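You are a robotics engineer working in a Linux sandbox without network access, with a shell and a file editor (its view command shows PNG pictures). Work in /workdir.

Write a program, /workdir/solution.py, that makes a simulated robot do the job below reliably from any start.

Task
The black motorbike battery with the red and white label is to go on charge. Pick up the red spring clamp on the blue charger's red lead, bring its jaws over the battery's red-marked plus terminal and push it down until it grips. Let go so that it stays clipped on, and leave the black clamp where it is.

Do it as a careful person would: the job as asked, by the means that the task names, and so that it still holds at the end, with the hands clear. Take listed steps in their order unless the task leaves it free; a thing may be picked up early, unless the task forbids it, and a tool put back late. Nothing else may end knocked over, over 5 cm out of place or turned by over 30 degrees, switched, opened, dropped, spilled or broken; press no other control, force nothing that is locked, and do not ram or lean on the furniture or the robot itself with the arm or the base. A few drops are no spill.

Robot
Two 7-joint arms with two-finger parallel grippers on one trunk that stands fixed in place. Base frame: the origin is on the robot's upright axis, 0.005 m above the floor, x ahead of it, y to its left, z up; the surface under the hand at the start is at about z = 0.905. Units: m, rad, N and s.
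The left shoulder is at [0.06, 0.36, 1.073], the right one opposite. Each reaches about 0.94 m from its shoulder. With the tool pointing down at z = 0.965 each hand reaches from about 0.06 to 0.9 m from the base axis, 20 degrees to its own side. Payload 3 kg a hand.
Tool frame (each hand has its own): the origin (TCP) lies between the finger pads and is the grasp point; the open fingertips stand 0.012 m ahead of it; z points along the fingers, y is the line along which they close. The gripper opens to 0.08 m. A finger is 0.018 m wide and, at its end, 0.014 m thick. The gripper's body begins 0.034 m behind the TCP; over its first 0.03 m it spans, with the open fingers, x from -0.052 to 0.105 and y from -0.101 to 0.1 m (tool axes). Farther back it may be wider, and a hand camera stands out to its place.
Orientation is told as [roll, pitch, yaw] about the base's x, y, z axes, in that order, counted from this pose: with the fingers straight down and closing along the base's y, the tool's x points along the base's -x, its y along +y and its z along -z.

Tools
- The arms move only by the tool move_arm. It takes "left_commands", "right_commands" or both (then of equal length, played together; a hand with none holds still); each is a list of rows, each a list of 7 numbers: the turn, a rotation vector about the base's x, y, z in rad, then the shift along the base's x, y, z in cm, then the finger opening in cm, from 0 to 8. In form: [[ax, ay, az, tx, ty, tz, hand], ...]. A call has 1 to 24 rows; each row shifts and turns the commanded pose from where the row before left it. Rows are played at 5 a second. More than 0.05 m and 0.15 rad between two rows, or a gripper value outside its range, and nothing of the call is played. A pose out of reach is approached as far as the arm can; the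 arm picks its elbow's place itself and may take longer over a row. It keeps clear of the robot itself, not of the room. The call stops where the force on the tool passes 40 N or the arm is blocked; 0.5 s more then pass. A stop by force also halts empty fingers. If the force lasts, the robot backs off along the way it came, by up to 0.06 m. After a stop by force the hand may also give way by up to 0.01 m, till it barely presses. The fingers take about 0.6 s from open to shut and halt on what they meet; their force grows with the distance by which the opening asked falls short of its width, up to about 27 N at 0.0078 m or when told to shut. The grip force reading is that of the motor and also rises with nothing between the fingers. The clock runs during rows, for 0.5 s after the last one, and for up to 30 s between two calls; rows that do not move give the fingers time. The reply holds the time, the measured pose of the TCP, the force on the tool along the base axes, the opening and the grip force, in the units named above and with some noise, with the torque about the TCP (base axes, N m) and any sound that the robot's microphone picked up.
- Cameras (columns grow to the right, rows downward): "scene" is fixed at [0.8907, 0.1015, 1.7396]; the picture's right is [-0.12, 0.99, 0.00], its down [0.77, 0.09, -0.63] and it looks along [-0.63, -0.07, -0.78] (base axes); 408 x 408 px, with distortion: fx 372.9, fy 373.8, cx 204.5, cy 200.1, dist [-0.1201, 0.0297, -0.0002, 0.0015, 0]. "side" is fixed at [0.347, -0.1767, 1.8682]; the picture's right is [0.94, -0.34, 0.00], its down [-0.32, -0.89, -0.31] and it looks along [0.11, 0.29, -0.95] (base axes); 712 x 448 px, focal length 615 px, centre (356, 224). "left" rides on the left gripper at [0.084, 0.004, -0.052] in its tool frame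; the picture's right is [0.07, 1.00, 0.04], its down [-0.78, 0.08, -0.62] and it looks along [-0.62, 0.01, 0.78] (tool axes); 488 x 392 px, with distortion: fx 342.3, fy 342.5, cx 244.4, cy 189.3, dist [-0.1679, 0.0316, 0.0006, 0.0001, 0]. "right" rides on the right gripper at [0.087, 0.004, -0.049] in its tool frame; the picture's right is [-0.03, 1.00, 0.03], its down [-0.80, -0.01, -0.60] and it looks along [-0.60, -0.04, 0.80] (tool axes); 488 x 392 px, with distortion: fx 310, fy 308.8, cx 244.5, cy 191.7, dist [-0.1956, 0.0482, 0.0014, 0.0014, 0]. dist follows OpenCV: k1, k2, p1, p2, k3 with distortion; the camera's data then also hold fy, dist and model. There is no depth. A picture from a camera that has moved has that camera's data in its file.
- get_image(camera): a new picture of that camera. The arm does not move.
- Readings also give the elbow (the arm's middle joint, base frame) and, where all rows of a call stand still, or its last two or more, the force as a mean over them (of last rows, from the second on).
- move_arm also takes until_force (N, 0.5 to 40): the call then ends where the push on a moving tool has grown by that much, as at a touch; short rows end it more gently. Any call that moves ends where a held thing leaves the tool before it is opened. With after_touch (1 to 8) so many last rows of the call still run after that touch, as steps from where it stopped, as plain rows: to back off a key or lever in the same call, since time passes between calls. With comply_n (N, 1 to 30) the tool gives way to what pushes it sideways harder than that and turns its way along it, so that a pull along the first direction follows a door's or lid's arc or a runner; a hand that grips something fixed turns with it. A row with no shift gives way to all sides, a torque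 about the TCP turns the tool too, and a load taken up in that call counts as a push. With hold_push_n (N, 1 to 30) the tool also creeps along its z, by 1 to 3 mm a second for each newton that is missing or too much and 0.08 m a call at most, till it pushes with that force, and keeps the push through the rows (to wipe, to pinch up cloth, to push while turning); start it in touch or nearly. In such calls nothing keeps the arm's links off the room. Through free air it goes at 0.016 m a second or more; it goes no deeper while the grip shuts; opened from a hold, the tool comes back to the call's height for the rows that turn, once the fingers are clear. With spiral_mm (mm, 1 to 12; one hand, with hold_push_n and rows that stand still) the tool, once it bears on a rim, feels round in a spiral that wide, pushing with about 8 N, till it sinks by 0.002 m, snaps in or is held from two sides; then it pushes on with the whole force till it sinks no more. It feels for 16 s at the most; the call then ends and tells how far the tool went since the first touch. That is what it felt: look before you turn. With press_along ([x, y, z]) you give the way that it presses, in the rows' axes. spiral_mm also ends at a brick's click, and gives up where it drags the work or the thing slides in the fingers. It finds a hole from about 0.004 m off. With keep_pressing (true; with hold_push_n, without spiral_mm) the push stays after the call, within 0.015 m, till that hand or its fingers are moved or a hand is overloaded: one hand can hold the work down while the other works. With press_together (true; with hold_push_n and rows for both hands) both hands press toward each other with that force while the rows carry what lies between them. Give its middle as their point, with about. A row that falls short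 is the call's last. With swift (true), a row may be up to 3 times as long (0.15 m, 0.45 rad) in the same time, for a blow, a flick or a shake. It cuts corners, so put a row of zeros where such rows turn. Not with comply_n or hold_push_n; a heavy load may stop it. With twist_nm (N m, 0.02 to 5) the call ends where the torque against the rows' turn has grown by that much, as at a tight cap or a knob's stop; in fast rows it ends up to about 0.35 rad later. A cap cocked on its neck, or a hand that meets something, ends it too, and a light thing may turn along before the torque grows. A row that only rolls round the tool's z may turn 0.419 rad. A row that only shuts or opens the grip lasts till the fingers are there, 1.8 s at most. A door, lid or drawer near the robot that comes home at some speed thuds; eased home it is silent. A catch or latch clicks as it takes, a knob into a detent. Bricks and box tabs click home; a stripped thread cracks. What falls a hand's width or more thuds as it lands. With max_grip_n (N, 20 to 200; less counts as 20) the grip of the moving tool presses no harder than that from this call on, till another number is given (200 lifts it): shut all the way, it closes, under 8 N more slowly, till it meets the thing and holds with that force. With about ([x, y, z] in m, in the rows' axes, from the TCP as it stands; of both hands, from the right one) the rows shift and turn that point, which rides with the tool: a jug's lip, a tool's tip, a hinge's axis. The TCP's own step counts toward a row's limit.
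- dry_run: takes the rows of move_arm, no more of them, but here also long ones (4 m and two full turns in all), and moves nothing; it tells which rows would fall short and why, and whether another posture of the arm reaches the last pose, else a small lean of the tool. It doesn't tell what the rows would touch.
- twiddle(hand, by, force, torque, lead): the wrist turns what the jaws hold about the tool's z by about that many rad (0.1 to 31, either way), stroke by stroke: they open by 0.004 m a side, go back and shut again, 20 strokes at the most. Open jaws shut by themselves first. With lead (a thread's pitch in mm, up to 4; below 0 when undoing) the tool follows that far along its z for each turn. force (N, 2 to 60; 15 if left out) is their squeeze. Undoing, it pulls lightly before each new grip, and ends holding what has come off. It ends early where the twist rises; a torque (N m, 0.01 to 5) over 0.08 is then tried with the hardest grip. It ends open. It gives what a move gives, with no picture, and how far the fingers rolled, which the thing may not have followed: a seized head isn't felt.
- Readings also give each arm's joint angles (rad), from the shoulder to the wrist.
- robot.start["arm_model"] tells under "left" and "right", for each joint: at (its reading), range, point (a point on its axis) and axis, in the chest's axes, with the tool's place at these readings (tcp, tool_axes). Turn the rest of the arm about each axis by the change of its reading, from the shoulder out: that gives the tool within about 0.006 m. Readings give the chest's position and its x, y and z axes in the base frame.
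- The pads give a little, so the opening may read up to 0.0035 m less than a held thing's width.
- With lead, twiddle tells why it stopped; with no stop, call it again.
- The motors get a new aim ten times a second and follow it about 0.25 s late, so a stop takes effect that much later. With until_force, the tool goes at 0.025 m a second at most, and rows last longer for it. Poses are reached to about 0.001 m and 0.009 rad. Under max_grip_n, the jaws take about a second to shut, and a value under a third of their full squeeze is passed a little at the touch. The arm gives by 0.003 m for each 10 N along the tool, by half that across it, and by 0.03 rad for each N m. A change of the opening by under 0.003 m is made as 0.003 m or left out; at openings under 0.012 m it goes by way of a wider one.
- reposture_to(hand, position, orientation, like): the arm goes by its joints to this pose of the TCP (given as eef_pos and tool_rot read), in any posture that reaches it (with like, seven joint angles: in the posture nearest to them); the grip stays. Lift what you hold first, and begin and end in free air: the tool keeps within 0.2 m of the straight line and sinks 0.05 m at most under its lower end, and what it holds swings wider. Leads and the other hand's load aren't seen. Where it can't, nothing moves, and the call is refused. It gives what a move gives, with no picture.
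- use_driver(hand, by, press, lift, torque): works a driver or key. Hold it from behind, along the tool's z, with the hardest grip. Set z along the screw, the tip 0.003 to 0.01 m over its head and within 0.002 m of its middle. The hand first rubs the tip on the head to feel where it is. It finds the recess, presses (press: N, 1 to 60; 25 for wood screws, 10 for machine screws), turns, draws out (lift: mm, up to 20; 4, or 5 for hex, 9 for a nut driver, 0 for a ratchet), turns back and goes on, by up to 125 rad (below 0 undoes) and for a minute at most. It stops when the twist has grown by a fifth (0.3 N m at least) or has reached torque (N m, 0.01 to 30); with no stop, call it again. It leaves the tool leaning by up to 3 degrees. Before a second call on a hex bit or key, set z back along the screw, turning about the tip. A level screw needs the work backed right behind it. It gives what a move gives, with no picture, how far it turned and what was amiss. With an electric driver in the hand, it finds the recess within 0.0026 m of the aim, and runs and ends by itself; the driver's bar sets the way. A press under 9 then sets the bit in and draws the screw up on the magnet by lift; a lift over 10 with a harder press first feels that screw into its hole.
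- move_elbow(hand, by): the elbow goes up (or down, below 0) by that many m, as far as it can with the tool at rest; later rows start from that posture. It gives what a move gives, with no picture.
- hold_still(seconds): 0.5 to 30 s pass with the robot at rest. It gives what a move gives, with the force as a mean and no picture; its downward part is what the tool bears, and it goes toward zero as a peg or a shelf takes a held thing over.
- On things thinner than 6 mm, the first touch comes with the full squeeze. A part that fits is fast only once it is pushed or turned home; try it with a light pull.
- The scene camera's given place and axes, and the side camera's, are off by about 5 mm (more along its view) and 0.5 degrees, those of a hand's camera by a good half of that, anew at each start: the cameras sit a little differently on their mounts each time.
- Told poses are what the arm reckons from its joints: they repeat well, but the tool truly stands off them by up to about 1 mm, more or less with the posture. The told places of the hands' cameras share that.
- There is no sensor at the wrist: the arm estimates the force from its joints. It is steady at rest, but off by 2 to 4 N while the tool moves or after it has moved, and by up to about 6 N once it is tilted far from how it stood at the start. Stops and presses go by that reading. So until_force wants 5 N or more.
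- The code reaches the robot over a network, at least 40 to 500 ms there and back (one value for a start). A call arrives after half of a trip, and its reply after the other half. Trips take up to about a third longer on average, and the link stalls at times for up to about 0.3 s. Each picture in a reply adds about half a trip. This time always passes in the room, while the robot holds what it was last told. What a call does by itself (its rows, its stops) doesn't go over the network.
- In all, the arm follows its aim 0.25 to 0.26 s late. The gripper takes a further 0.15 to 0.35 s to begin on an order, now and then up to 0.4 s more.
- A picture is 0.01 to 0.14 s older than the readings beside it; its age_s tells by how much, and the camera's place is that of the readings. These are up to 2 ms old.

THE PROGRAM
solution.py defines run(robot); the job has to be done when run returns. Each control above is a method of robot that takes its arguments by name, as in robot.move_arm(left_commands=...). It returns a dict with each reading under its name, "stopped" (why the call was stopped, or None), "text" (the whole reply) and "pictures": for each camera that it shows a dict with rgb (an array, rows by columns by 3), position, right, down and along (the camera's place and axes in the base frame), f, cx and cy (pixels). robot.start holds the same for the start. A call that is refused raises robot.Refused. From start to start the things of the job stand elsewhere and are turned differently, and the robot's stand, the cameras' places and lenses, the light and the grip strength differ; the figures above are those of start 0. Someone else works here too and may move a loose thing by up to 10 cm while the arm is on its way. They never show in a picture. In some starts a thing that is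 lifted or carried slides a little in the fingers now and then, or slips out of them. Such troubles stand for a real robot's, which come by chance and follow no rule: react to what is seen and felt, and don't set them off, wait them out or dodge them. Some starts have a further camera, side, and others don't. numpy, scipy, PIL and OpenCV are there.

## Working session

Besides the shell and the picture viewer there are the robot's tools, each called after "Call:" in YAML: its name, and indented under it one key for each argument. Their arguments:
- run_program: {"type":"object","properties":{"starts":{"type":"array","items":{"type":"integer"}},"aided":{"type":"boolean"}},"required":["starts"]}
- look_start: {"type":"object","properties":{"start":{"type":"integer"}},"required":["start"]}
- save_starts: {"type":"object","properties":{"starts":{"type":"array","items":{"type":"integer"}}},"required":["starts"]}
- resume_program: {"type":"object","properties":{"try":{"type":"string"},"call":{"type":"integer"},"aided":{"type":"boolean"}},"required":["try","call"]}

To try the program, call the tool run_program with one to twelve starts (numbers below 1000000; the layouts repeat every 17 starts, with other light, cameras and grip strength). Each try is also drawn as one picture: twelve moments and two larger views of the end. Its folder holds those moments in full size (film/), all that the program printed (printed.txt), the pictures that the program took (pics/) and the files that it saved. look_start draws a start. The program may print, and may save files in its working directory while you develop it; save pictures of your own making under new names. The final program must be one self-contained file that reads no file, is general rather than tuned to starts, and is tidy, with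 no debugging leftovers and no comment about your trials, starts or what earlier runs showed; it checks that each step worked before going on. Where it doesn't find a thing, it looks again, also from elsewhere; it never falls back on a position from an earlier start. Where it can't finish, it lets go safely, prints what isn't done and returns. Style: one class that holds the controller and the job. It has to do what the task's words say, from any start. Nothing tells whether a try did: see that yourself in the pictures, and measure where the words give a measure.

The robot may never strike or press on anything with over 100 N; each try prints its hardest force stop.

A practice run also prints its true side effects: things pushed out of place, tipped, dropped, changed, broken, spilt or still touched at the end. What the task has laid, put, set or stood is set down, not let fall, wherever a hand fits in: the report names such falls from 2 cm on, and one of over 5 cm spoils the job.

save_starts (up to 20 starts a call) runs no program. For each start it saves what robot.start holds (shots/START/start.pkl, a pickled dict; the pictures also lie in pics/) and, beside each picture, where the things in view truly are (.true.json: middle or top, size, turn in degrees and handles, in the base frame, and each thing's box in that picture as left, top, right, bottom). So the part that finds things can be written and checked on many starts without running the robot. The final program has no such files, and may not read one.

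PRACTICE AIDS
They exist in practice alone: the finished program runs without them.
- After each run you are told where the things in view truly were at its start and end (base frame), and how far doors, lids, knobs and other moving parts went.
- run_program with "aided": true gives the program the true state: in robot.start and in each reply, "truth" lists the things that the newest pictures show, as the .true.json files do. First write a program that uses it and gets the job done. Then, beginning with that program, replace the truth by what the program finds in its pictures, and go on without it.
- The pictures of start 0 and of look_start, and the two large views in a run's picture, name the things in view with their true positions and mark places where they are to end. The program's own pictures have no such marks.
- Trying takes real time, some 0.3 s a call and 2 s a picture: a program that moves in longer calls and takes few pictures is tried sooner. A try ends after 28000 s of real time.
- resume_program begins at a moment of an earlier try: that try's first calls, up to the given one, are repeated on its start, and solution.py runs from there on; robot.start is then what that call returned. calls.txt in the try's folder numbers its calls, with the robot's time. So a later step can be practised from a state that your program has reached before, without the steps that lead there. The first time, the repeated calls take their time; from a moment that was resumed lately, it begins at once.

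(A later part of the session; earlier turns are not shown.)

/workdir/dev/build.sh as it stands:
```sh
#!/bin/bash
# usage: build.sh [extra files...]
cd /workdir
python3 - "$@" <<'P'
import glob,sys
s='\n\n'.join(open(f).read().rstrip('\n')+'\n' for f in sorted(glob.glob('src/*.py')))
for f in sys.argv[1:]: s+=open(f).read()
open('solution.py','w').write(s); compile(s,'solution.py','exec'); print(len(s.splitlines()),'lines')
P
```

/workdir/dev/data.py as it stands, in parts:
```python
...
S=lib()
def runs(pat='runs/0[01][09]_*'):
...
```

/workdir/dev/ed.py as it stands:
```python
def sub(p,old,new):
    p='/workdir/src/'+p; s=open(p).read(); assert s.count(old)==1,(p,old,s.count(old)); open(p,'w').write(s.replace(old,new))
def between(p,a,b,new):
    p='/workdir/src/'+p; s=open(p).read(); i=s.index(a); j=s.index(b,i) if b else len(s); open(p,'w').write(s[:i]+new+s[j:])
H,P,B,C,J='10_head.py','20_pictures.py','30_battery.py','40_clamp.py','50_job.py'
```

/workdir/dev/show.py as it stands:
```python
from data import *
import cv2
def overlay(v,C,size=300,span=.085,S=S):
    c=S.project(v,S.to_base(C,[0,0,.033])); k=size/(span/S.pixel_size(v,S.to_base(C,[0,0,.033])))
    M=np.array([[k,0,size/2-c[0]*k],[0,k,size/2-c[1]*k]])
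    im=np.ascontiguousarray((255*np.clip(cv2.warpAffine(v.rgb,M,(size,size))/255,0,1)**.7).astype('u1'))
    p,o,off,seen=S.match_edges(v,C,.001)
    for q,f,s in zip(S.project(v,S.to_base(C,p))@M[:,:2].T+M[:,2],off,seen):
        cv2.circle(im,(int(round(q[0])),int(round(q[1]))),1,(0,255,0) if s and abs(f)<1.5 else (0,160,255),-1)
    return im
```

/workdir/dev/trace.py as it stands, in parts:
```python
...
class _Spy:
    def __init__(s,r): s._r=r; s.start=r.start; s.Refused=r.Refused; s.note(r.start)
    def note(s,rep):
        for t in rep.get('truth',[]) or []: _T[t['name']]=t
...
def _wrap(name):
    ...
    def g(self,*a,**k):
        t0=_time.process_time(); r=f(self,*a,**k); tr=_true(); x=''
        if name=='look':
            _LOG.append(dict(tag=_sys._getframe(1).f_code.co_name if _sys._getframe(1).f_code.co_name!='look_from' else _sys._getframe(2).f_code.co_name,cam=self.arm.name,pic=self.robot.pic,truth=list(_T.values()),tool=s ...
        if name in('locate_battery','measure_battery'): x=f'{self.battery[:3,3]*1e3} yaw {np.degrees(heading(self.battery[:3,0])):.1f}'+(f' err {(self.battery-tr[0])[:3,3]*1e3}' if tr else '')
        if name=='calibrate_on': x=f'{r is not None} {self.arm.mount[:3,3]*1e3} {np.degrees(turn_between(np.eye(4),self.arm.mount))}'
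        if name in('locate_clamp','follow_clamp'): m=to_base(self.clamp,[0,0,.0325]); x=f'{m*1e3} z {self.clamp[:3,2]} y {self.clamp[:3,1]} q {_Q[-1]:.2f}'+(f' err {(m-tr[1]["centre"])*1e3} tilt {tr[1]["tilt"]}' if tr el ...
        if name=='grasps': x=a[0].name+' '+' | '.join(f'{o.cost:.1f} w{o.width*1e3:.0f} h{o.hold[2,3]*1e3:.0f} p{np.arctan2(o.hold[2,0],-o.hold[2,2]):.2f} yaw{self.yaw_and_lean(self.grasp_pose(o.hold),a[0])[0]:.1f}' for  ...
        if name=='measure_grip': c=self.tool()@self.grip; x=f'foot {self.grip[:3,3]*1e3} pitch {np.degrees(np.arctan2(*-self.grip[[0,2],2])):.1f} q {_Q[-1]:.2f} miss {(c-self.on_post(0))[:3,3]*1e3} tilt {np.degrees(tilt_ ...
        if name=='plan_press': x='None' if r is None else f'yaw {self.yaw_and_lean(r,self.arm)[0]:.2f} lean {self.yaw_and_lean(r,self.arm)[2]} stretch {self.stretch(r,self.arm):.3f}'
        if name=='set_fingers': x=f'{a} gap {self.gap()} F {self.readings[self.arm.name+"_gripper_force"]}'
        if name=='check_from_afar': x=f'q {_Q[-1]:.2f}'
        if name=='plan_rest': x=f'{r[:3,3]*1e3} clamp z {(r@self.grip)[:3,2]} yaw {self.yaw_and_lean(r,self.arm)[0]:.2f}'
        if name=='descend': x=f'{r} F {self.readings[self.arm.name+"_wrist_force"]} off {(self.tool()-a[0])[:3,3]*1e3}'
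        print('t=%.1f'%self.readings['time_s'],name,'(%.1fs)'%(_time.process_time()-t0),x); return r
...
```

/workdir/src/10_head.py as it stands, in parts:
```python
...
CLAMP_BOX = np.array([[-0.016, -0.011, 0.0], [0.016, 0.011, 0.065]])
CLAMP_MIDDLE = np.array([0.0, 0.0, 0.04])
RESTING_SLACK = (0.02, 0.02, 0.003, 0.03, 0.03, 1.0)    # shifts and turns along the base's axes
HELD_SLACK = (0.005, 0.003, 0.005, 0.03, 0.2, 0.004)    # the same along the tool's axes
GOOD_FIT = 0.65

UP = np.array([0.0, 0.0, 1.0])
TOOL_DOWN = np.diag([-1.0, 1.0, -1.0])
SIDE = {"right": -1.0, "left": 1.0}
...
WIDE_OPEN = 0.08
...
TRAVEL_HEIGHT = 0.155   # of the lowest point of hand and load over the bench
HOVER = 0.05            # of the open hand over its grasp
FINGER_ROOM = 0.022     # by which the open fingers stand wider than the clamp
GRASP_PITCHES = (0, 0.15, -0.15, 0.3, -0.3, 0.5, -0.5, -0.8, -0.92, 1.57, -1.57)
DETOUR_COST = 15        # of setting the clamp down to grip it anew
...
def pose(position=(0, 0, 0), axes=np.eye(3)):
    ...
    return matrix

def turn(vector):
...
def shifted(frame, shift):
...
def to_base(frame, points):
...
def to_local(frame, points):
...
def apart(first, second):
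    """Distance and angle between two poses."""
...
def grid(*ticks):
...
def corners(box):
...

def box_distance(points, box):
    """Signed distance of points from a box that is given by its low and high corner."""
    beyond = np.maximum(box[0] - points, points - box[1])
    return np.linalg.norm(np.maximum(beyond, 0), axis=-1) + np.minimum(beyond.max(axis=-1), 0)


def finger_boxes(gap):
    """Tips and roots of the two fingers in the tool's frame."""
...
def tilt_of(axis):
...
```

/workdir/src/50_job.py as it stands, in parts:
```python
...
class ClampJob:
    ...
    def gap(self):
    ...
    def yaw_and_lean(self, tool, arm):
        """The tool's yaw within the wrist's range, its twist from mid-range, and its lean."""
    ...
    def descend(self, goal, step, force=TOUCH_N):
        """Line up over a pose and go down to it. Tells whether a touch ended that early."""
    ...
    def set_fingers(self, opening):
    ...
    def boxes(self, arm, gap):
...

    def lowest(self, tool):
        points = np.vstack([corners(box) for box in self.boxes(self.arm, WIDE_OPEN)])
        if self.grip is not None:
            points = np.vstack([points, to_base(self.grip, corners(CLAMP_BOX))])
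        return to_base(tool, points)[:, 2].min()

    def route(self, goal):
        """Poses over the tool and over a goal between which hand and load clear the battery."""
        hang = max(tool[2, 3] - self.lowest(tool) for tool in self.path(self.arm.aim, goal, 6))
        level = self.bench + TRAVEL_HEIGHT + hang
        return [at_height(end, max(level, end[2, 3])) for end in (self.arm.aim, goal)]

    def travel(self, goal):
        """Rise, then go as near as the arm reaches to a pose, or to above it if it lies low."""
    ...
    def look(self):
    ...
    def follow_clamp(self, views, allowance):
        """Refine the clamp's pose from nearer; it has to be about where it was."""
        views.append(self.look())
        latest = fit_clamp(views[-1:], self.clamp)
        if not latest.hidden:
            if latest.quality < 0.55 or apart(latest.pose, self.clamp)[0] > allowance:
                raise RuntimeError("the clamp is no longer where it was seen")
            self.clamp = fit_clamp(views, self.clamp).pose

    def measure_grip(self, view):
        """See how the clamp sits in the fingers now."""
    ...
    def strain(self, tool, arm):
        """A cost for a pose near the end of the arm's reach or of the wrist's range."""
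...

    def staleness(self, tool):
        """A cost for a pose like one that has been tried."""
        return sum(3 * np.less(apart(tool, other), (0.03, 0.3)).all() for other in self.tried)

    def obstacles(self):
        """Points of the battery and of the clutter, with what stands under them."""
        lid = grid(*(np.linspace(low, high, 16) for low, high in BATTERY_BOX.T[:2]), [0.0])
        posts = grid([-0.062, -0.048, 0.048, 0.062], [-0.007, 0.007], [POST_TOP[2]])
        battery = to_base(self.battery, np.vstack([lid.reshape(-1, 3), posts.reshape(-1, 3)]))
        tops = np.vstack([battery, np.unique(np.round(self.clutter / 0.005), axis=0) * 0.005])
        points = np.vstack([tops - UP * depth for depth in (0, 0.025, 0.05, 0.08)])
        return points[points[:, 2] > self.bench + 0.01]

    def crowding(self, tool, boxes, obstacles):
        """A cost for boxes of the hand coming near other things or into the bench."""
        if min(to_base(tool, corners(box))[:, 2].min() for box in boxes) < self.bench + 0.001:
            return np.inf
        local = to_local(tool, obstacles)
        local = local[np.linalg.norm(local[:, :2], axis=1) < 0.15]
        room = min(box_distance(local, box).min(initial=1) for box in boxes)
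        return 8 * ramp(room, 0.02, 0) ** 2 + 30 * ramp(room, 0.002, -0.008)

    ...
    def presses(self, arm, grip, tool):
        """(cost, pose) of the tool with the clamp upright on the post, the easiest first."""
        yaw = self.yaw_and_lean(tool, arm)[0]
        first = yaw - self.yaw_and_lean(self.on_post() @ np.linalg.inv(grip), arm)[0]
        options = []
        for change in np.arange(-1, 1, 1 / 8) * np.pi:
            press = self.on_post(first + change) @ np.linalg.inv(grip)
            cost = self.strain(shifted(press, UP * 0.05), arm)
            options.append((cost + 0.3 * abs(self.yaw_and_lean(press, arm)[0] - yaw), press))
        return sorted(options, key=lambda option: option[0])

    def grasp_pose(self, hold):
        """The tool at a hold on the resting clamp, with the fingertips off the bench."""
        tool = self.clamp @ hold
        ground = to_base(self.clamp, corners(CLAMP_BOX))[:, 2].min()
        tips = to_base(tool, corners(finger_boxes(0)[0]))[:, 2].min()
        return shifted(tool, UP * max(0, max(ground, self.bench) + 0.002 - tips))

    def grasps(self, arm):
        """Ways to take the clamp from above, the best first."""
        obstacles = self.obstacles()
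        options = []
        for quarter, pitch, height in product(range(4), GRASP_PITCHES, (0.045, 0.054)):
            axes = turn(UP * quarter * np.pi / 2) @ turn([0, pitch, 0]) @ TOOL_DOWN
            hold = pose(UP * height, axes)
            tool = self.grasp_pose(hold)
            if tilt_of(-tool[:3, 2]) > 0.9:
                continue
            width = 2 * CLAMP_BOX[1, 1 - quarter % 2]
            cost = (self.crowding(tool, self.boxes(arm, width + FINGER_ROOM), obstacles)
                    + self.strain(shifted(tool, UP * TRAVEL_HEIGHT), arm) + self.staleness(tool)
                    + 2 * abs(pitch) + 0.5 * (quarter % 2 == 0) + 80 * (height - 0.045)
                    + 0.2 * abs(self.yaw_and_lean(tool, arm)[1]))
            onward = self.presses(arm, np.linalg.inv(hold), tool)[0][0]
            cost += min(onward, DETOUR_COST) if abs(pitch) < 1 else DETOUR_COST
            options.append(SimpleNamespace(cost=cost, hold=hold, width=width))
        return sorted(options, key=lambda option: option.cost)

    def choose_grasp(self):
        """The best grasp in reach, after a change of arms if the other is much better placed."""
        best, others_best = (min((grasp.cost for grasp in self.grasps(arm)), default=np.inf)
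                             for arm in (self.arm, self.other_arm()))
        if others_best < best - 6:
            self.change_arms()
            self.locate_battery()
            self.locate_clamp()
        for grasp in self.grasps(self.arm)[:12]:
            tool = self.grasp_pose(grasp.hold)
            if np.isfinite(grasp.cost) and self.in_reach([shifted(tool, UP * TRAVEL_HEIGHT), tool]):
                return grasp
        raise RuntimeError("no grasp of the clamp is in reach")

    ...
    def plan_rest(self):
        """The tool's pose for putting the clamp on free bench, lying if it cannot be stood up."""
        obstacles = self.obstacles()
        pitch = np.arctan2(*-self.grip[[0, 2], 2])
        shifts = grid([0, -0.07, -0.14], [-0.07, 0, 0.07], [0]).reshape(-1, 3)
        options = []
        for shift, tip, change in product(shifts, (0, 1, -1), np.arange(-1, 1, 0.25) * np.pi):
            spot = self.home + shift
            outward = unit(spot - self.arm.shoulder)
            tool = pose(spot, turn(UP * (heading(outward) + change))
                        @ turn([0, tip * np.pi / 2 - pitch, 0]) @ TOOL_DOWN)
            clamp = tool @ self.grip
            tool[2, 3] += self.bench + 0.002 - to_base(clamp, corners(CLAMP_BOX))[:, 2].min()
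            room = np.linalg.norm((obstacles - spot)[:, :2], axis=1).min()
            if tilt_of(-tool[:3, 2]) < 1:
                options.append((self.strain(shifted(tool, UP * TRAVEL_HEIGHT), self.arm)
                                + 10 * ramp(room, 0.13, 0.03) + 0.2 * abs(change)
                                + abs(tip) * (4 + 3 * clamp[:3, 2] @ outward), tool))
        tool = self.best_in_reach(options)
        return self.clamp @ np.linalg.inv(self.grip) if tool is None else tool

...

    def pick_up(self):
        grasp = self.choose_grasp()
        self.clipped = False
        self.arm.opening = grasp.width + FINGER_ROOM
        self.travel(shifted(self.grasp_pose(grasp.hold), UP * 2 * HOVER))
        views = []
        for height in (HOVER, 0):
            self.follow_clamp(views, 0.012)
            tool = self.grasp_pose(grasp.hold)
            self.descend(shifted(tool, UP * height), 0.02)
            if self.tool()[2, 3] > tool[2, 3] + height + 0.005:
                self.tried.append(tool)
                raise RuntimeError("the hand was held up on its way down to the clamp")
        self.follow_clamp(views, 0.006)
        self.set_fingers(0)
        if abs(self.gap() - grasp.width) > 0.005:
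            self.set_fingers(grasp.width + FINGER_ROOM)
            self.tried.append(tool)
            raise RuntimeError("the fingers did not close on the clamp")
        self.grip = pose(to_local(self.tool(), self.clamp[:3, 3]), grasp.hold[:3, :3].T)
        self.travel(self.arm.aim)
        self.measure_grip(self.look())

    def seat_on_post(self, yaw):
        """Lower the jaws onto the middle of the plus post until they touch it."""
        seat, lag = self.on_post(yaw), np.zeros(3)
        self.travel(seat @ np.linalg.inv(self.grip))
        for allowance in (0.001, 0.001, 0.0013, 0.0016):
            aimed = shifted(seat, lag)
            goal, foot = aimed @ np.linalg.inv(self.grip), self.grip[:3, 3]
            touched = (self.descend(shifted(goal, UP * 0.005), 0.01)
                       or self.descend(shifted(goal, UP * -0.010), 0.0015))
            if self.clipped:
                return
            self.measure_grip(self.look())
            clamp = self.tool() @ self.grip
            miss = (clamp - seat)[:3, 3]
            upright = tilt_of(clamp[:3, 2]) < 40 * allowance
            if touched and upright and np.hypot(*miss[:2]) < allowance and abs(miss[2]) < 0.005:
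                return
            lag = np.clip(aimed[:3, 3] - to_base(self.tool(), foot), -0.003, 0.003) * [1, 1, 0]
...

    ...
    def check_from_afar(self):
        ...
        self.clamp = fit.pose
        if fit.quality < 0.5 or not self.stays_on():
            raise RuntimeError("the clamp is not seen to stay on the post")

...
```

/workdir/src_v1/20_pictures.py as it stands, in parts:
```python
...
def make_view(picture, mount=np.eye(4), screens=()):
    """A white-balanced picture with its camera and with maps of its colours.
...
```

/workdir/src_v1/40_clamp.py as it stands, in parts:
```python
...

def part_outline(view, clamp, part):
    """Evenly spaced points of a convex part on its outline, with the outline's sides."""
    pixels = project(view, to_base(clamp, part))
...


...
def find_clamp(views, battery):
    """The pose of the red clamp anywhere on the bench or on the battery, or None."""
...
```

View /workdir/dev/z.png

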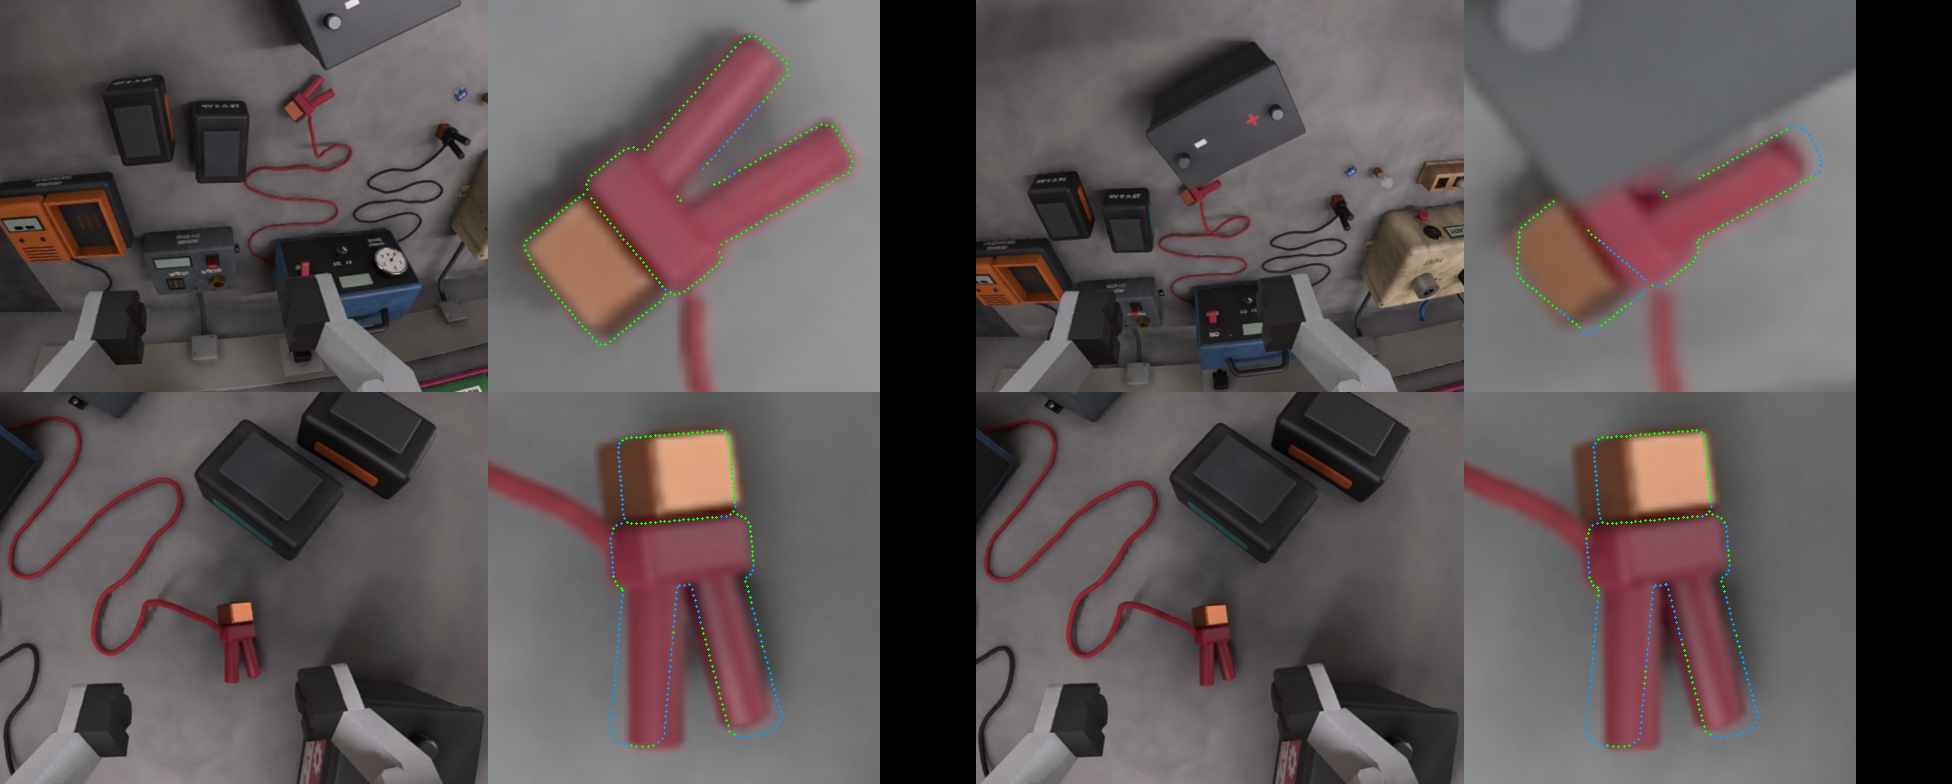

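```bash
cd /workdir/dev && python3 - <<'P'
from ed import *
sub(H,"RESTING_SLACK = (0.02, 0.02, 0.003, 0.03, 0.03, 1.0)    #","RESTING_SLACK = (0.02, 0.02, 0.003, 0.15, 0.15, 1.0)    #")
between(J,"    def staleness","    def obstacles",'''    def staleness(self, tool):
        """A cost for a pose like those that have been tried more than once."""
        count = sum(np.less(apart(tool, other), (0.03, 0.4)).all() for other in self.tried)
        return 4 * max(0, count - 1)

''')
between(J,"    def grasps(","    def choose_grasp",'''    def grasps(self, arm):
        """Ways to take the clamp from above, the best first; the fingers undo a small skew."""
        obstacles = self.obstacles()
        options = []
        for quarter, skew, pitch, height in product(range(4), (0, 0.4, -0.4), GRASP_PITCHES,
                                                    (0.045, 0.054)):
            axes = turn(UP * quarter * np.pi / 2) @ turn([0, pitch, 0]) @ TOOL_DOWN
            hold = pose(UP * height, turn(UP * skew) @ axes)
            tool = self.grasp_pose(hold)
            if tilt_of(-tool[:3, 2]) > 0.9:
                continue
            width = 2 * CLAMP_BOX[1, 1 - quarter % 2]
            opening = width + FINGER_ROOM + 0.02 * abs(skew)
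            cost = (self.crowding(tool, self.boxes(arm, opening), obstacles)
                    + self.strain(shifted(tool, UP * TRAVEL_HEIGHT), arm) + self.staleness(tool)
                    + 2 * abs(pitch) + 12 * abs(skew) + 0.5 * (quarter % 2 == 0)
                    + 80 * (height - 0.045) + 0.2 * abs(self.yaw_and_lean(tool, arm)[1]))
            onward = self.presses(arm, np.linalg.inv(hold), tool)[0][0]
            cost += min(onward, DETOUR_COST) if abs(pitch) < 1 else DETOUR_COST
            options.append(SimpleNamespace(cost=cost, hold=hold, axes=axes, width=width,
                                           opening=opening))
        return sorted(options, key=lambda option: option.cost)

''')
between(J,"    def pick_up","    def seat_on_post",'''    def pick_up(self):
        grasp = self.choose_grasp()
        self.tried.append(self.grasp_pose(grasp.hold))
        self.clipped, self.arm.opening = False, grasp.opening
        self.travel(shifted(self.grasp_pose(grasp.hold), UP * 2 * HOVER))
        views = []
        for height in (HOVER, 0):
            self.follow_clamp(views, 0.012)
            tool = shifted(self.grasp_pose(grasp.hold), UP * height)
            self.descend(tool, 0.02)
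            if apart(tool, self.tool())[0] > 0.006:
                raise RuntimeError("the hand was held up on its way down to the clamp")
        self.follow_clamp(views, 0.006)
        self.set_fingers(0)
        if abs(self.gap() - grasp.width) > 0.005:
            self.set_fingers(grasp.opening)
            raise RuntimeError("the fingers did not close on the clamp")
        self.grip = pose(to_local(self.tool(), self.clamp[:3, 3]) * [1, 0, 1], grasp.axes.T)
        self.travel(self.arm.aim)
        self.measure_grip(self.look())

''')
sub(J,'''        shifts = grid([0, -0.07, -0.14], [-0.07, 0, 0.07], [0]).reshape(-1, 3)
        options = []
        for shift, tip, change in product(shifts, (0, 1, -1), np.arange(-1, 1, 0.25) * np.pi):
            spot = self.home + shift
''','''        options = []
        for nearer, tip, change in product((0, 0.05, 0.1), (0, 1, -1), np.arange(-4, 4) * np.pi / 4):
            spot = self.home - (nearer, 0, 0)
''')
p='/workdir/dev/trace.py'; s=open(p).read()
s=s.replace("s.note(r.start)\n","s.note(r.start); s.fill()\n    def fill(s):\n        s.start=dict(s.start); s.start['pictures']=dict(s.start.get('pictures') or {})\n        s.start.setdefault('arm_model',{n:{'point':[[.06,.36*k,0]]} for n,k in SIDE.items()})\n        for n in SIDE:\n            if n not in s.start['pictures']: s.start['pictures'][n]=s._r.get_image(camera=n)['pictures'][n]\n")
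s=s.replace("p{np.arctan2(o.hold[2,0],-o.hold[2,2]):.2f}","p{np.arctan2(o.hold[2,0],-o.hold[2,2]):.2f} o{o.opening*1e3:.0f}")
open(p,'w').write(s)
P
cd /workdir; cat > dev/t11.py <<'P'
from show import *
np.set_printoptions(precision=2,suppress=True)
fc=S.fit_clamp
for pat in sys.argv[1:]:
 for n,L in runs(pat):
  for i in [i for i in range(4,len(L)) if L[i]['tag']=='follow_clamp' and L[i-1]['tag']=='survey'][-1:]:
    V=[S.make_view(l['pic'],l['mount'],l['screens']) for l in L[i-4:i]]; F=[]
    S.fit_clamp=lambda *a:(F.append(fc(*a)),F[-1])[1]
    C=S.find_clamp(V,L[i]['battery']); T={t['name']:t for t in L[i]['truth']}['red charging clamp']
    far=lambda c:np.linalg.norm(S.to_base(c,[0,0,.0325])-T['centre'])
    s='%s q %.2f false %.2f err %.1f tilt %.1f/%d |'%(n,max(f.quality for f in F),max([f.quality for f in F if far(f.pose)>.04],default=0),far(C)*1e3,np.degrees(S.tilt_of(C[:3,2])),T['tilt'])
    W=[]
    for l in L[i:i+3]:
        if l['tag']!='follow_clamp': break
        W.append(S.make_view(l['pic'],l['mount'],l['screens'])); f=fc(W[-1:],C); d=S.apart(f.pose,C)[0]; C=fc(W,C).pose; s+=' q%.2f d%.1f e%.1f t%.1f'%(f.quality,d*1e3,far(C)*1e3,np.degrees(S.tilt_of(C[:3,2])))
    print(s,flush=True)
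P
(python3 dev/t11.py 'runs/016*' > /tmp/a.txt & python3 dev/t11.py 'runs/018*' 'runs/017_start[28]' 'runs/011*'; wait; cat /tmp/a.txt); grep -n "TOPPLE" -B3 runs/018_start13/out.txt | grep set_fingers; grep -nE " 2(3[0-9]|4[0-2])\.[0-9] s" runs/018_start13/calls.txt; dev/build.sh dev/trace.py
```

```text
018_start13 q 0.89 false 0.26 err 1.2 tilt 95.1/90 | q0.94 d6.6 e2.1 t89.9
018_start16 q 0.90 false 0.29 err 1.5 tilt 0.6/0 | q0.92 d3.3 e2.9 t0.1 q0.99 d0.6 e2.0 t0.3 q0.92 d0.2 e1.9 t0.4
017_start2 q 0.87 false 0.30 err 2.3 tilt 1.0/0 | q0.80 d4.3 e1.1 t2.2 q0.88 d2.3 e1.1 t0.6 q0.97 d1.0 e1.3 t0.1
017_start8 q 0.88 false 0.30 err 5.2 tilt 0.5/0 | q0.92 d4.3 e1.2 t0.2 q0.99 d0.1 e1.2 t0.2 q0.82 d0.2 e1.3 t0.2
011_start0 q 0.83 false 0.31 err 1.8 tilt 0.4/0 | q0.97 d1.3 e2.4 t0.7 q0.99 d0.7 e1.9 t0.3 q0.93 d0.6 e1.4 t0.1
011_start26 q 0.82 false 0.08 err 0.4 tilt 0.2/0 | q0.85 d1.0 e1.2 t0.2 q0.84 d0.3 e0.5 t0.2 q0.85 d0.8 e0.7 t0.3
011_start3 q 0.84 false 0.17 err 2.0 tilt 0.1/0 | q0.94 d2.0 e1.3 t1.2 q0.82 d1.4 e1.9 t0.5 q0.86 d1.1 e1.7 t0.5
016_start12 q 0.83 false 0.28 err 1.3 tilt 0.4/0 | q0.98 d2.4 e1.5 t0.3 q1.00 d0.3 e1.6 t0.2 q0.98 d0.2 e1.6 t0.2
016_start13 q 0.79 false 0.29 err 0.8 tilt 0.6/0 | q0.98 d2.4 e2.7 t0.1 q0.99 d0.9 e1.5 t0.4 q0.99 d0.4 e1.8 t0.2
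016_start16 q 0.84 false 0.21 err 1.8 tilt 0.5/0 | q0.92 d2.3 e1.3 t0.1 q0.99 d0.9 e1.0 t0.2 q0.98 d0.9 e0.8 t0.2
016_start17 q 0.77 false 0.31 err 1.3 tilt 0.6/0 | q0.90 d2.2 e0.9 t0.2 q0.98 d0.4 e1.0 t0.2 q0.94 d0.3 e0.9 t0.2
016_start20 q 0.79 false 0.24 err 0.4 tilt 0.3/0 | q0.97 d1.6 e1.3 t0.5 q0.93 d1.3 e1.0 t0.3 q0.86 d1.2 e0.9 t0.4
016_start6 q 0.84 false 0.31 err 1.2 tilt 0.2/0 | q0.96 d1.7 e1.8 t0.3 q0.99 d0.3 e1.4 t0.3 q0.99 d0.2 e1.4 t0.2
7-t=77.2 set_fingers (0.0s) (0.044,) gap 0.0442 F 0.0
54-t=243.7 set_fingers (0.0s) (0.044,) gap 0.0446 F 0.0
135:135 234.1 s move_arm
136:136 235.5 s move_arm
137:137 237.8 s move_arm
138:138 239.4 s move_arm
139:139 239.7 s get_image
140:140 241.3 s move_arm
141:141 242.3 s move_arm
1125 lines
```

```bash
cd /workdir/dev && python3 - <<'P'
from ed import *
sub(H,"GOOD_FIT = 0.65","GOOD_FIT = 0.5          # share of the clamp's outline that has to show in a picture")
sub(J,"latest.quality < 0.55","latest.quality < GOOD_FIT")
sub(J,"fit.quality < 0.5 or","fit.quality < GOOD_FIT or")
P
cd ..; dev/build.sh dev/trace.py
```

```text
1125 lines
```

Call:
resume_program:
  try: "018_start13"
  call: 142
  aided: true

```text
start 13: the program ran to its end; ended at 553 s after 203 calls; force stops 0; side effects: clamp red tipped; picture: runs/019_start13/film.png
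truly, at the start (base frame, m): motorbike battery middle [0.442, -0.002, 0.971], turned 118.0 degrees; battery pack middle [0.598, -0.257, 0.938], turned -89.0 degrees; tail light bulb middle [0.585, 0.274, 0.932], turned -89.0 degrees; battery pack middle [0.639, -0.156, 0.938], turned -93.0 degrees; black charging clamp middle [0.645, 0.209, 0.941], turned -89.0 degrees; fuse middle [0.579, 0.22, 0.911], turned -45.0 degrees; red charging clamp middle [0.648, -0.061, 0.941], turned -90.0 degrees; used spark plug middle [0.593, 0.434, 0.957], turned -89.0 degrees; tool pack charger middle [0.761, -0.424, 0.94], turned -89.0 degrees; spark test button middle [0.676, 0.39, 0.945], slid to -0.0 (shut 0.0, open 0.005); tester switch middle [0.844, -0.184, 0.979], turned to -0.0 degrees (shut 0.0, open 50.0); new spark plug middle [0.593, 0.474, 0.957], turned -89.0 degrees; spark plug stand middle [0.593, 0.454, 0.928], turned -89.0 degrees; bit case middle [0.494, -0.703, 1.051], turned -89.0 degrees; spanner drawer middle [0.473, -0.277, 0.774], slid to 0.0 (shut 0.0, open 0.416); sooty spark plug middle [0.592, 0.514, 0.957], turned -89.0 degrees
truly, at the end (base frame, m): motorbike battery middle [0.441, -0.002, 0.971], turned 118.0 degrees; red charging clamp middle [0.584, -0.035, 0.928], turned -137.0 degrees; sooty spark plug middle [0.592, 0.514, 0.957], turned -89.0 degrees; battery pack middle [0.639, -0.156, 0.938], turned -93.0 degrees; new spark plug middle [0.593, 0.474, 0.957], turned -89.0 degrees; used spark plug middle [0.593, 0.434, 0.957], turned -89.0 degrees; socket middle [0.42, 0.792, 0.924], turned -89.0 degrees; spark plug stand middle [0.593, 0.454, 0.928], turned -89.0 degrees; battery pack middle [0.598, -0.257, 0.938], turned -89.0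 degrees; plug blast button middle [0.675, 0.52, 0.949], slid to -0.0 (shut 0.0, open 0.005); black charging clamp middle [0.645, 0.209, 0.941], turned -89.0 degrees; fuse middle [0.579, 0.22, 0.911], turned -45.0 degrees
truly, parts that move: spark test button slides from 0 (shut) to 5 (open) mm: -0 at the start, -0 to -0 on the way, -0 at the end; tester switch turns from 0 (shut) to 50 (open) degrees: -0 at the start, -0 to -0 on the way, -0 at the end; spanner drawer slides from 0 (shut) to 416 (open) mm: 0 at the start, 0 to 0 on the way, 0 at the end; plug blast button slides from 0 (shut) to 5 (open) mm: -0 at the start, -0 to -0 on the way, -0 at the end; battery charger switch turns from 0 (shut) to 50 (open) degrees: -0 at the start, -0 to -0 on the way, -0 at the end; charger voltage dial turns from 0 (shut) to 60 (open) degrees: 0 at the start, 0 to 0 on the way, 0 at the end; socket drawer slides from 0 (shut) to 416 (open) mm: 0 at the start, 0 to 0 on the way, 0 at the end
Setback: no grasp of the clamp is in reach
Setback: no grasp of the clamp is in reach
Setback: no grasp of the clamp is in reach
Setback: no grasp of the clamp is in reach
Setback: no grasp of the clamp is in reach
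Setback: no grasp of the clamp is in reach
Setback: no grasp of the clamp is in reach
Setback: no grasp of the clamp is in reach
Setback: no grasp of the clamp is in reach
Setback: no grasp of the clamp is in reach
Setback: no grasp of the clamp is in reach
Setback: no grasp of the clamp is in reach
Not done: the red clamp is not clipped to the plus terminal.
```

```bash
cd /workdir && grep -v "descend\|grasps.*left" runs/019*/out.txt | uniq | cut -c1-200 | head -50
```

```text
t=245.7 change_arms (0.0s) 
t=268.9 calibrate_on (0.4s) True [ 1.05 -0.36  6.36] [0.01 0.02 0.  ]
t=268.9 locate_battery (4.3s) [ 440.62   -1.91 1020.14] yaw 117.7 err [-0.38  0.09  1.14]
t=281.8 locate_clamp (7.7s) [583.52 -34.63 927.72] z [-0.67  0.74 -0.02] y [-0.55 -0.47  0.68] q 0.27 err [-0.48  0.37 -0.28] tilt 90
t=281.8 grasps (0.1s) right inf w22 h45 p-1.57 o44 yaw2.3 | inf w22 h54 p-1.57 o44 yaw2.3 | inf w22 h45 p-0.80 o52 yaw2.4 | inf w22 h54 p-0.80 o52 yaw2.4
Setback: no grasp of the clamp is in reach
t=294.4 locate_battery (0.2s) [ 440.62   -1.91 1020.14] yaw 117.7 err [-0.38  0.09  1.14]
t=305.6 locate_clamp (7.4s) [583.16 -34.56 928.51] z [-0.67  0.74 -0.01] y [-0.54 -0.48  0.7 ] q 0.60 err [-0.84  0.44  0.51] tilt 90
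t=305.6 grasps (0.1s) right inf w22 h45 p-1.57 o44 yaw2.3 | inf w22 h54 p-1.57 o44 yaw2.3 | inf w22 h45 p-0.80 o52 yaw2.5 | inf w22 h54 p-0.80 o52 yaw2.5
Setback: no grasp of the clamp is in reach
t=318.2 locate_battery (0.2s) [ 440.62   -1.91 1020.14] yaw 117.7 err [-0.38  0.09  1.14]
t=329.5 locate_clamp (7.1s) [583.53 -34.43 927.67] z [-0.67  0.74 -0.02] y [-0.55 -0.48  0.68] q 0.58 err [-0.47  0.57 -0.33] tilt 90
t=329.5 grasps (0.1s) right inf w22 h45 p-1.57 o44 yaw2.3 | inf w22 h54 p-1.57 o44 yaw2.3 | inf w22 h45 p-0.80 o52 yaw2.4 | inf w22 h54 p-0.80 o52 yaw2.4
Setback: no grasp of the clamp is in reach
t=341.8 locate_battery (0.2s) [ 440.62   -1.91 1020.14] yaw 117.7 err [-0.38  0.09  1.14]
t=353.0 locate_clamp (6.6s) [583.2  -34.7  928.17] z [-0.67  0.74 -0.01] y [-0.53 -0.47  0.71] q 0.26 err [-0.8   0.3   0.17] tilt 90
t=353.0 grasps (0.1s) right inf w22 h45 p-1.57 o44 yaw2.3 | inf w22 h54 p-1.57 o44 yaw2.3 | inf w22 h45 p-0.80 o52 yaw2.5 | inf w22 h54 p-0.80 o52 yaw2.5
Setback: no grasp of the clamp is in reach
t=365.0 locate_battery (0.1s) [ 440.62   -1.91 1020.14] yaw 117.7 err [-0.38  0.09  1.14]
t=376.0 locate_clamp (6.9s) [583.66 -34.79 927.5 ] z [-0.67  0.74 -0.02] y [-0.55 -0.47  0.69] q 0.62 err [-0.34  0.21 -0.5 ] tilt 90
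t=376.0 grasps (0.1s) right inf w22 h45 p-1.57 o44 yaw2.3 | inf w22 h54 p-1.57 o44 yaw2.3 | inf w22 h45 p-0.80 o52 yaw2.4 | inf w22 h54 p-0.80 o52 yaw2.4
Setback: no grasp of the clamp is in reach
t=388.0 locate_battery (0.1s) [ 440.62   -1.91 1020.14] yaw 117.7 err [-0.38  0.09  1.14]
t=399.0 locate_clamp (6.7s) [583.67 -34.58 927.52] z [-0.67  0.74 -0.02] y [-0.55 -0.48  0.69] q 0.28 err [-0.33  0.42 -0.48] tilt 90
t=399.0 grasps (0.1s) right inf w22 h45 p-1.57 o44 yaw2.3 | inf w22 h54 p-1.57 o44 yaw2.3 | inf w22 h45 p-0.80 o52 yaw2.4 | inf w22 h54 p-0.80 o52 yaw2.4
Setback: no grasp of the clamp is in reach
t=411.0 locate_battery (0.1s) [ 440.62   -1.91 1020.14] yaw 117.7 err [-0.38  0.09  1.14]
t=422.5 locate_clamp (7.2s) [583.38 -34.32 927.66] z [-0.67  0.74 -0.02] y [-0.55 -0.47  0.69] q 0.27 err [-0.62  0.68 -0.34] tilt 90
t=422.5 grasps (0.1s) right inf w22 h45 p-1.57 o44 yaw2.3 | inf w22 h54 p-1.57 o44 yaw2.3 | inf w22 h45 p-0.80 o52 yaw2.5 | inf w22 h54 p-0.80 o52 yaw2.5
Setback: no grasp of the clamp is in reach
t=435.1 locate_battery (0.2s) [ 440.62   -1.91 1020.14] yaw 117.7 err [-0.38  0.09  1.14]
t=446.3 locate_clamp (7.6s) [583.47 -34.38 927.83] z [-0.67  0.74 -0.02] y [-0.55 -0.47  0.69] q 0.57 err [-0.53  0.62 -0.17] tilt 90
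t=446.3 grasps (0.1s) right inf w22 h45 p-1.57 o44 yaw2.3 | inf w22 h54 p-1.57 o44 yaw2.3 | inf w22 h45 p-0.80 o52 yaw2.4 | inf w22 h54 p-0.80 o52 yaw2.4
Setback: no grasp of the clamp is in reach
t=458.9 locate_battery (0.2s) [ 440.62   -1.91 1020.14] yaw 117.7 err [-0.38  0.09  1.14]
t=471.8 locate_clamp (7.5s) [582.96 -34.68 928.8 ] z [-0.68  0.74 -0.01] y [-0.53 -0.49  0.69] q 0.26 err [-1.04  0.32  0.8 ] tilt 90
t=471.8 grasps (0.1s) right inf w22 h45 p-1.57 o44 yaw2.3 | inf w22 h54 p-1.57 o44 yaw2.3 | inf w22 h45 p-0.80 o52 yaw2.5 | inf w22 h54 p-0.80 o52 yaw2.5
Setback: no grasp of the clamp is in reach
t=485.9 locate_battery (0.2s) [ 440.62   -1.91 1020.14] yaw 117.7 err [-0.38  0.09  1.14]
t=499.2 locate_clamp (9.0s) [583.31 -34.54 928.28] z [-0.67  0.74 -0.01] y [-0.53 -0.48  0.7 ] q 0.28 err [-0.69  0.46  0.28] tilt 90
t=499.2 grasps (0.1s) right inf w22 h45 p-1.57 o44 yaw2.3 | inf w22 h54 p-1.57 o44 yaw2.3 | inf w22 h45 p-0.80 o52 yaw2.5 | inf w22 h54 p-0.80 o52 yaw2.5
Setback: no grasp of the clamp is in reach
t=514.1 locate_battery (0.2s) [ 440.62   -1.91 1020.14] yaw 117.7 err [-0.38  0.09  1.14]
t=526.6 locate_clamp (9.2s) [583.42 -34.45 928.  ] z [-0.67  0.74 -0.02] y [-0.56 -0.49  0.67] q 0.28 err [-0.58  0.55 -0.  ] tilt 90
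t=526.6 grasps (0.1s) right inf w22 h45 p-1.57 o44 yaw2.3 | inf w22 h54 p-1.57 o44 yaw2.3 | inf w22 h45 p-0.80 o52 yaw2.4 | inf w22 h54 p-0.80 o52 yaw2.4
Setback: no grasp of the clamp is in reach
t=540.6 locate_battery (0.2s) [ 440.62   -1.91 1020.14] yaw 117.7 err [-0.38  0.09  1.14]
t=552.8 locate_clamp (9.1s) [583.25 -34.74 928.58] z [-0.67  0.74 -0.01] y [-0.54 -0.48  0.69] q 0.28 err [-0.75  0.26  0.58] tilt 90
t=552.8 grasps (0.1s) right inf w22 h45 p-1.57 o44 yaw2.3 | inf w22 h54 p-1.57 o44 yaw2.3 | inf w22 h45 p-0.80 o52 yaw2.5 | inf w22 h54 p-0.80 o52 yaw2.5
Setback: no grasp of the clamp is in reach
```

```bash
cd /workdir/dev && python3 - <<'P'
from ed import *
sub(C,"def part_outline(",'''def hold_at(bearing, pitch, height):
    """A pose of the tool in the clamp's frame, with the TCP on the clamp's long axis."""
    return pose(UP * height, turn(UP * bearing) @ turn([0, pitch, 0]) @ TOOL_DOWN)


def width_at(hold):
    return np.ptp(corners(CLAMP_BOX) @ hold[:3, 1])


def part_outline(''')
sub(J,'''        tips = to_base(tool, corners(finger_boxes(0)[0]))[:, 2].min()
''','''        tips = lowest_corner(tool, finger_boxes(width_at(hold) + FINGER_ROOM))
''')
sub(J,"ground = to_base(self.clamp, corners(CLAMP_BOX))[:, 2].min()","ground = max(self.bench, lowest_corner(self.clamp, [CLAMP_BOX]))")
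sub(J,"max(0, max(ground, self.bench) + 0.002 - tips)","max(0, ground + 0.002 - tips)")
sub(J,"if min(to_base(tool, corners(box))[:, 2].min() for box in boxes) < self.bench + 0.001:","if lowest_corner(tool, boxes) < self.bench + 0.001:")
sub(J,"to_base(clamp, corners(CLAMP_BOX))[:, 2].min()","lowest_corner(clamp, [CLAMP_BOX])")
between(J,"    def lowest(","    def route(",'''    def lowest(self, tool):
        """The height of the lowest point of hand and load."""
        load = np.inf if self.grip is None else lowest_corner(tool @ self.grip, [CLAMP_BOX])
        return min(load, lowest_corner(tool, self.boxes(self.arm, WIDE_OPEN)))

''')
sub(H,"def box_distance(",'''def lowest_corner(frame, boxes):
    return min(to_base(frame, corners(box))[:, 2].min() for box in boxes)


def box_distance(''')
between(J,"    def grasps(","    def choose_grasp",'''    def grasps(self, arm):
        """Ways to take the clamp from above, the best first: square on, across both handles."""
        obstacles = self.obstacles()
        options = []
        for bearing, pitch, height in product(np.arange(16) * np.pi / 8, GRASP_PITCHES,
                                              GRASP_HEIGHTS):
            hold = hold_at(bearing, pitch, height)
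            if tilt_of(-(self.clamp @ hold)[:3, 2]) > 0.9:
                continue
            tool, quarter = self.grasp_pose(hold), round(bearing / (np.pi / 2))
            square = quarter * np.pi / 2
            cost = (self.crowding(tool, self.boxes(arm, width_at(hold) + FINGER_ROOM), obstacles)
                    + self.strain(shifted(tool, UP * TRAVEL_HEIGHT), arm) + self.staleness(tool)
                    + 2 * abs(pitch) + 12 * abs(bearing - square) + 0.5 * (quarter % 2 == 0)
                    + 80 * (height - GRASP_HEIGHTS[0]) + 0.2 * abs(self.yaw_and_lean(tool, arm)[1]))
            onward = self.presses(arm, np.linalg.inv(hold), tool)[0][0]
            cost += min(onward, DETOUR_COST) if abs(pitch) < 1 else DETOUR_COST
            options.append(SimpleNamespace(cost=cost, hold=hold,
                                           squared=hold_at(square, pitch, height)))
        return sorted(options, key=lambda option: option.cost)

''')
sub(J,"self.clipped, self.arm.opening = False, grasp.opening","opening = width_at(grasp.hold) + FINGER_ROOM\n        self.clipped, self.arm.opening = False, opening")
between(J,"        if abs(self.gap() - grasp.width)","        self.travel(self.arm.aim)\n        self.measure_grip",'''        hold = min(grasp.hold, grasp.squared, key=lambda hold: abs(width_at(hold) - self.gap()))
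        if abs(width_at(hold) - self.gap()) > 0.005:
            self.set_fingers(opening)
            raise RuntimeError("the fingers did not close on the clamp")
        self.grip = pose(to_local(self.tool(), self.clamp[:3, 3]) * [1, 0, 1], hold[:3, :3].T)
''')
sub(H,"DETOUR_COST","GRASP_HEIGHTS = (0.045, 0.054)\nDETOUR_COST")
p='/workdir/dev/trace.py'; s=open(p).read()
s=s.replace(" o{o.opening*1e3:.0f}","").replace("o.width*1e3","width_at(o.hold)*1e3")
open(p,'w').write(s)
P
cd ..; dev/build.sh dev/trace.py
```

```text
1138 lines
```

Call:
resume_program:
  try: "018_start13"
  call: 142
  aided: true

```text
start 13: the program ran to its end; ended at 845 s after 319 calls; force stops 0; side effects: clamp red tipped; picture: runs/020_start13/film.png
truly, at the start (base frame, m): motorbike battery middle [0.442, -0.002, 0.971], turned 118.0 degrees; battery pack middle [0.598, -0.257, 0.938], turned -89.0 degrees; tail light bulb middle [0.585, 0.274, 0.932], turned -89.0 degrees; battery pack middle [0.639, -0.156, 0.938], turned -93.0 degrees; black charging clamp middle [0.645, 0.209, 0.941], turned -89.0 degrees; fuse middle [0.579, 0.22, 0.911], turned -45.0 degrees; red charging clamp middle [0.648, -0.061, 0.941], turned -90.0 degrees; used spark plug middle [0.593, 0.434, 0.957], turned -89.0 degrees; tool pack charger middle [0.761, -0.424, 0.94], turned -89.0 degrees; spark test button middle [0.676, 0.39, 0.945], slid to -0.0 (shut 0.0, open 0.005); tester switch middle [0.844, -0.184, 0.979], turned to -0.0 degrees (shut 0.0, open 50.0); new spark plug middle [0.593, 0.474, 0.957], turned -89.0 degrees; spark plug stand middle [0.593, 0.454, 0.928], turned -89.0 degrees; bit case middle [0.494, -0.703, 1.051], turned -89.0 degrees; spanner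 drawer middle [0.473, -0.277, 0.774], slid to 0.0 (shut 0.0, open 0.416); sooty spark plug middle [0.592, 0.514, 0.957], turned -89.0 degrees
truly, at the end (base frame, m): motorbike battery middle [0.441, -0.002, 0.971], turned 118.0 degrees; red charging clamp middle [0.618, -0.06, 0.928], turned -111.0 degrees; battery pack middle [0.639, -0.156, 0.938], turned -93.0 degrees; red charging lead middle [0.773, -0.037, 0.919]; battery pack middle [0.598, -0.257, 0.938], turned -89.0 degrees; battery charger switch middle [0.851, -0.029, 1.002], turned to -0.0 degrees (shut 0.0, open 50.0); charger voltage dial middle [0.851, 0.046, 0.969], turned to 0.0 degrees (shut 0.0, open 60.0); black charging clamp middle [0.645, 0.209, 0.941], turned -89.0 degrees; fuse middle [0.579, 0.22, 0.911], turned -45.0 degrees; black charging lead middle [0.796, 0.179, 0.913]; battery charger middle [0.917, 0.057, 1.006], turned -89.0 degrees; tail light bulb middle [0.585, 0.274, 0.932], turned -89.0 degrees; spanner drawer middle [0.473, -0.277, 0.774], slid to 0.0 (shut 0.0, open 0.416); sooty spark plug middle [0.592, 0.514, 0.957], turned -89.0 degrees; new spark plug middle [0.593, 0.474, 0.957], turned -89.0 degrees; used spark plug middle [0.593, 0.434, 0.957], turned -89.0 degrees
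truly, parts that move: spark test button slides from 0 (shut) to 5 (open) mm: -0 at the start, -0 to -0 on the way, -0 at the end; tester switch turns from 0 (shut) to 50 (open) degrees: -0 at the start, -0 to -0 on the way, -0 at the end; spanner drawer slides from 0 (shut) to 416 (open) mm: 0 at the start, 0 to 0 on the way, 0 at the end; battery charger switch turns from 0 (shut) to 50 (open) degrees: -0 at the start, -0 to -0 on the way, -0 at the end; charger voltage dial turns from 0 (shut) to 60 (open) degrees: 0 at the start, 0 to 0 on the way, 0 at the end; plug blast button slides from 0 (shut) to 5 (open) mm: -0 at the start, -0 to -0 on the way, -0 at the end; socket drawer slides from 0 (shut) to 416 (open) mm: 0 at the start, 0 to 0 on the way, 0 at the end
 way down to the clamp
Setback: the hand was held up on its way down to the clamp
Setback: the hand was held up on its way down to the clamp
Setback: the hand was held up on its way down to the clamp
Setback: the hand was held up on its way down to the clamp
Setback: the hand was held up on its way down to the clamp
Setback: the hand was held up on its way down to the clamp
Setback: the clamp had to be set down for a better grip
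Setback: the clamp is no longer where it was seen
Setback: the clamp had to be set down for a better grip
Not done: the red clamp is not clipped to the plus terminal.
```

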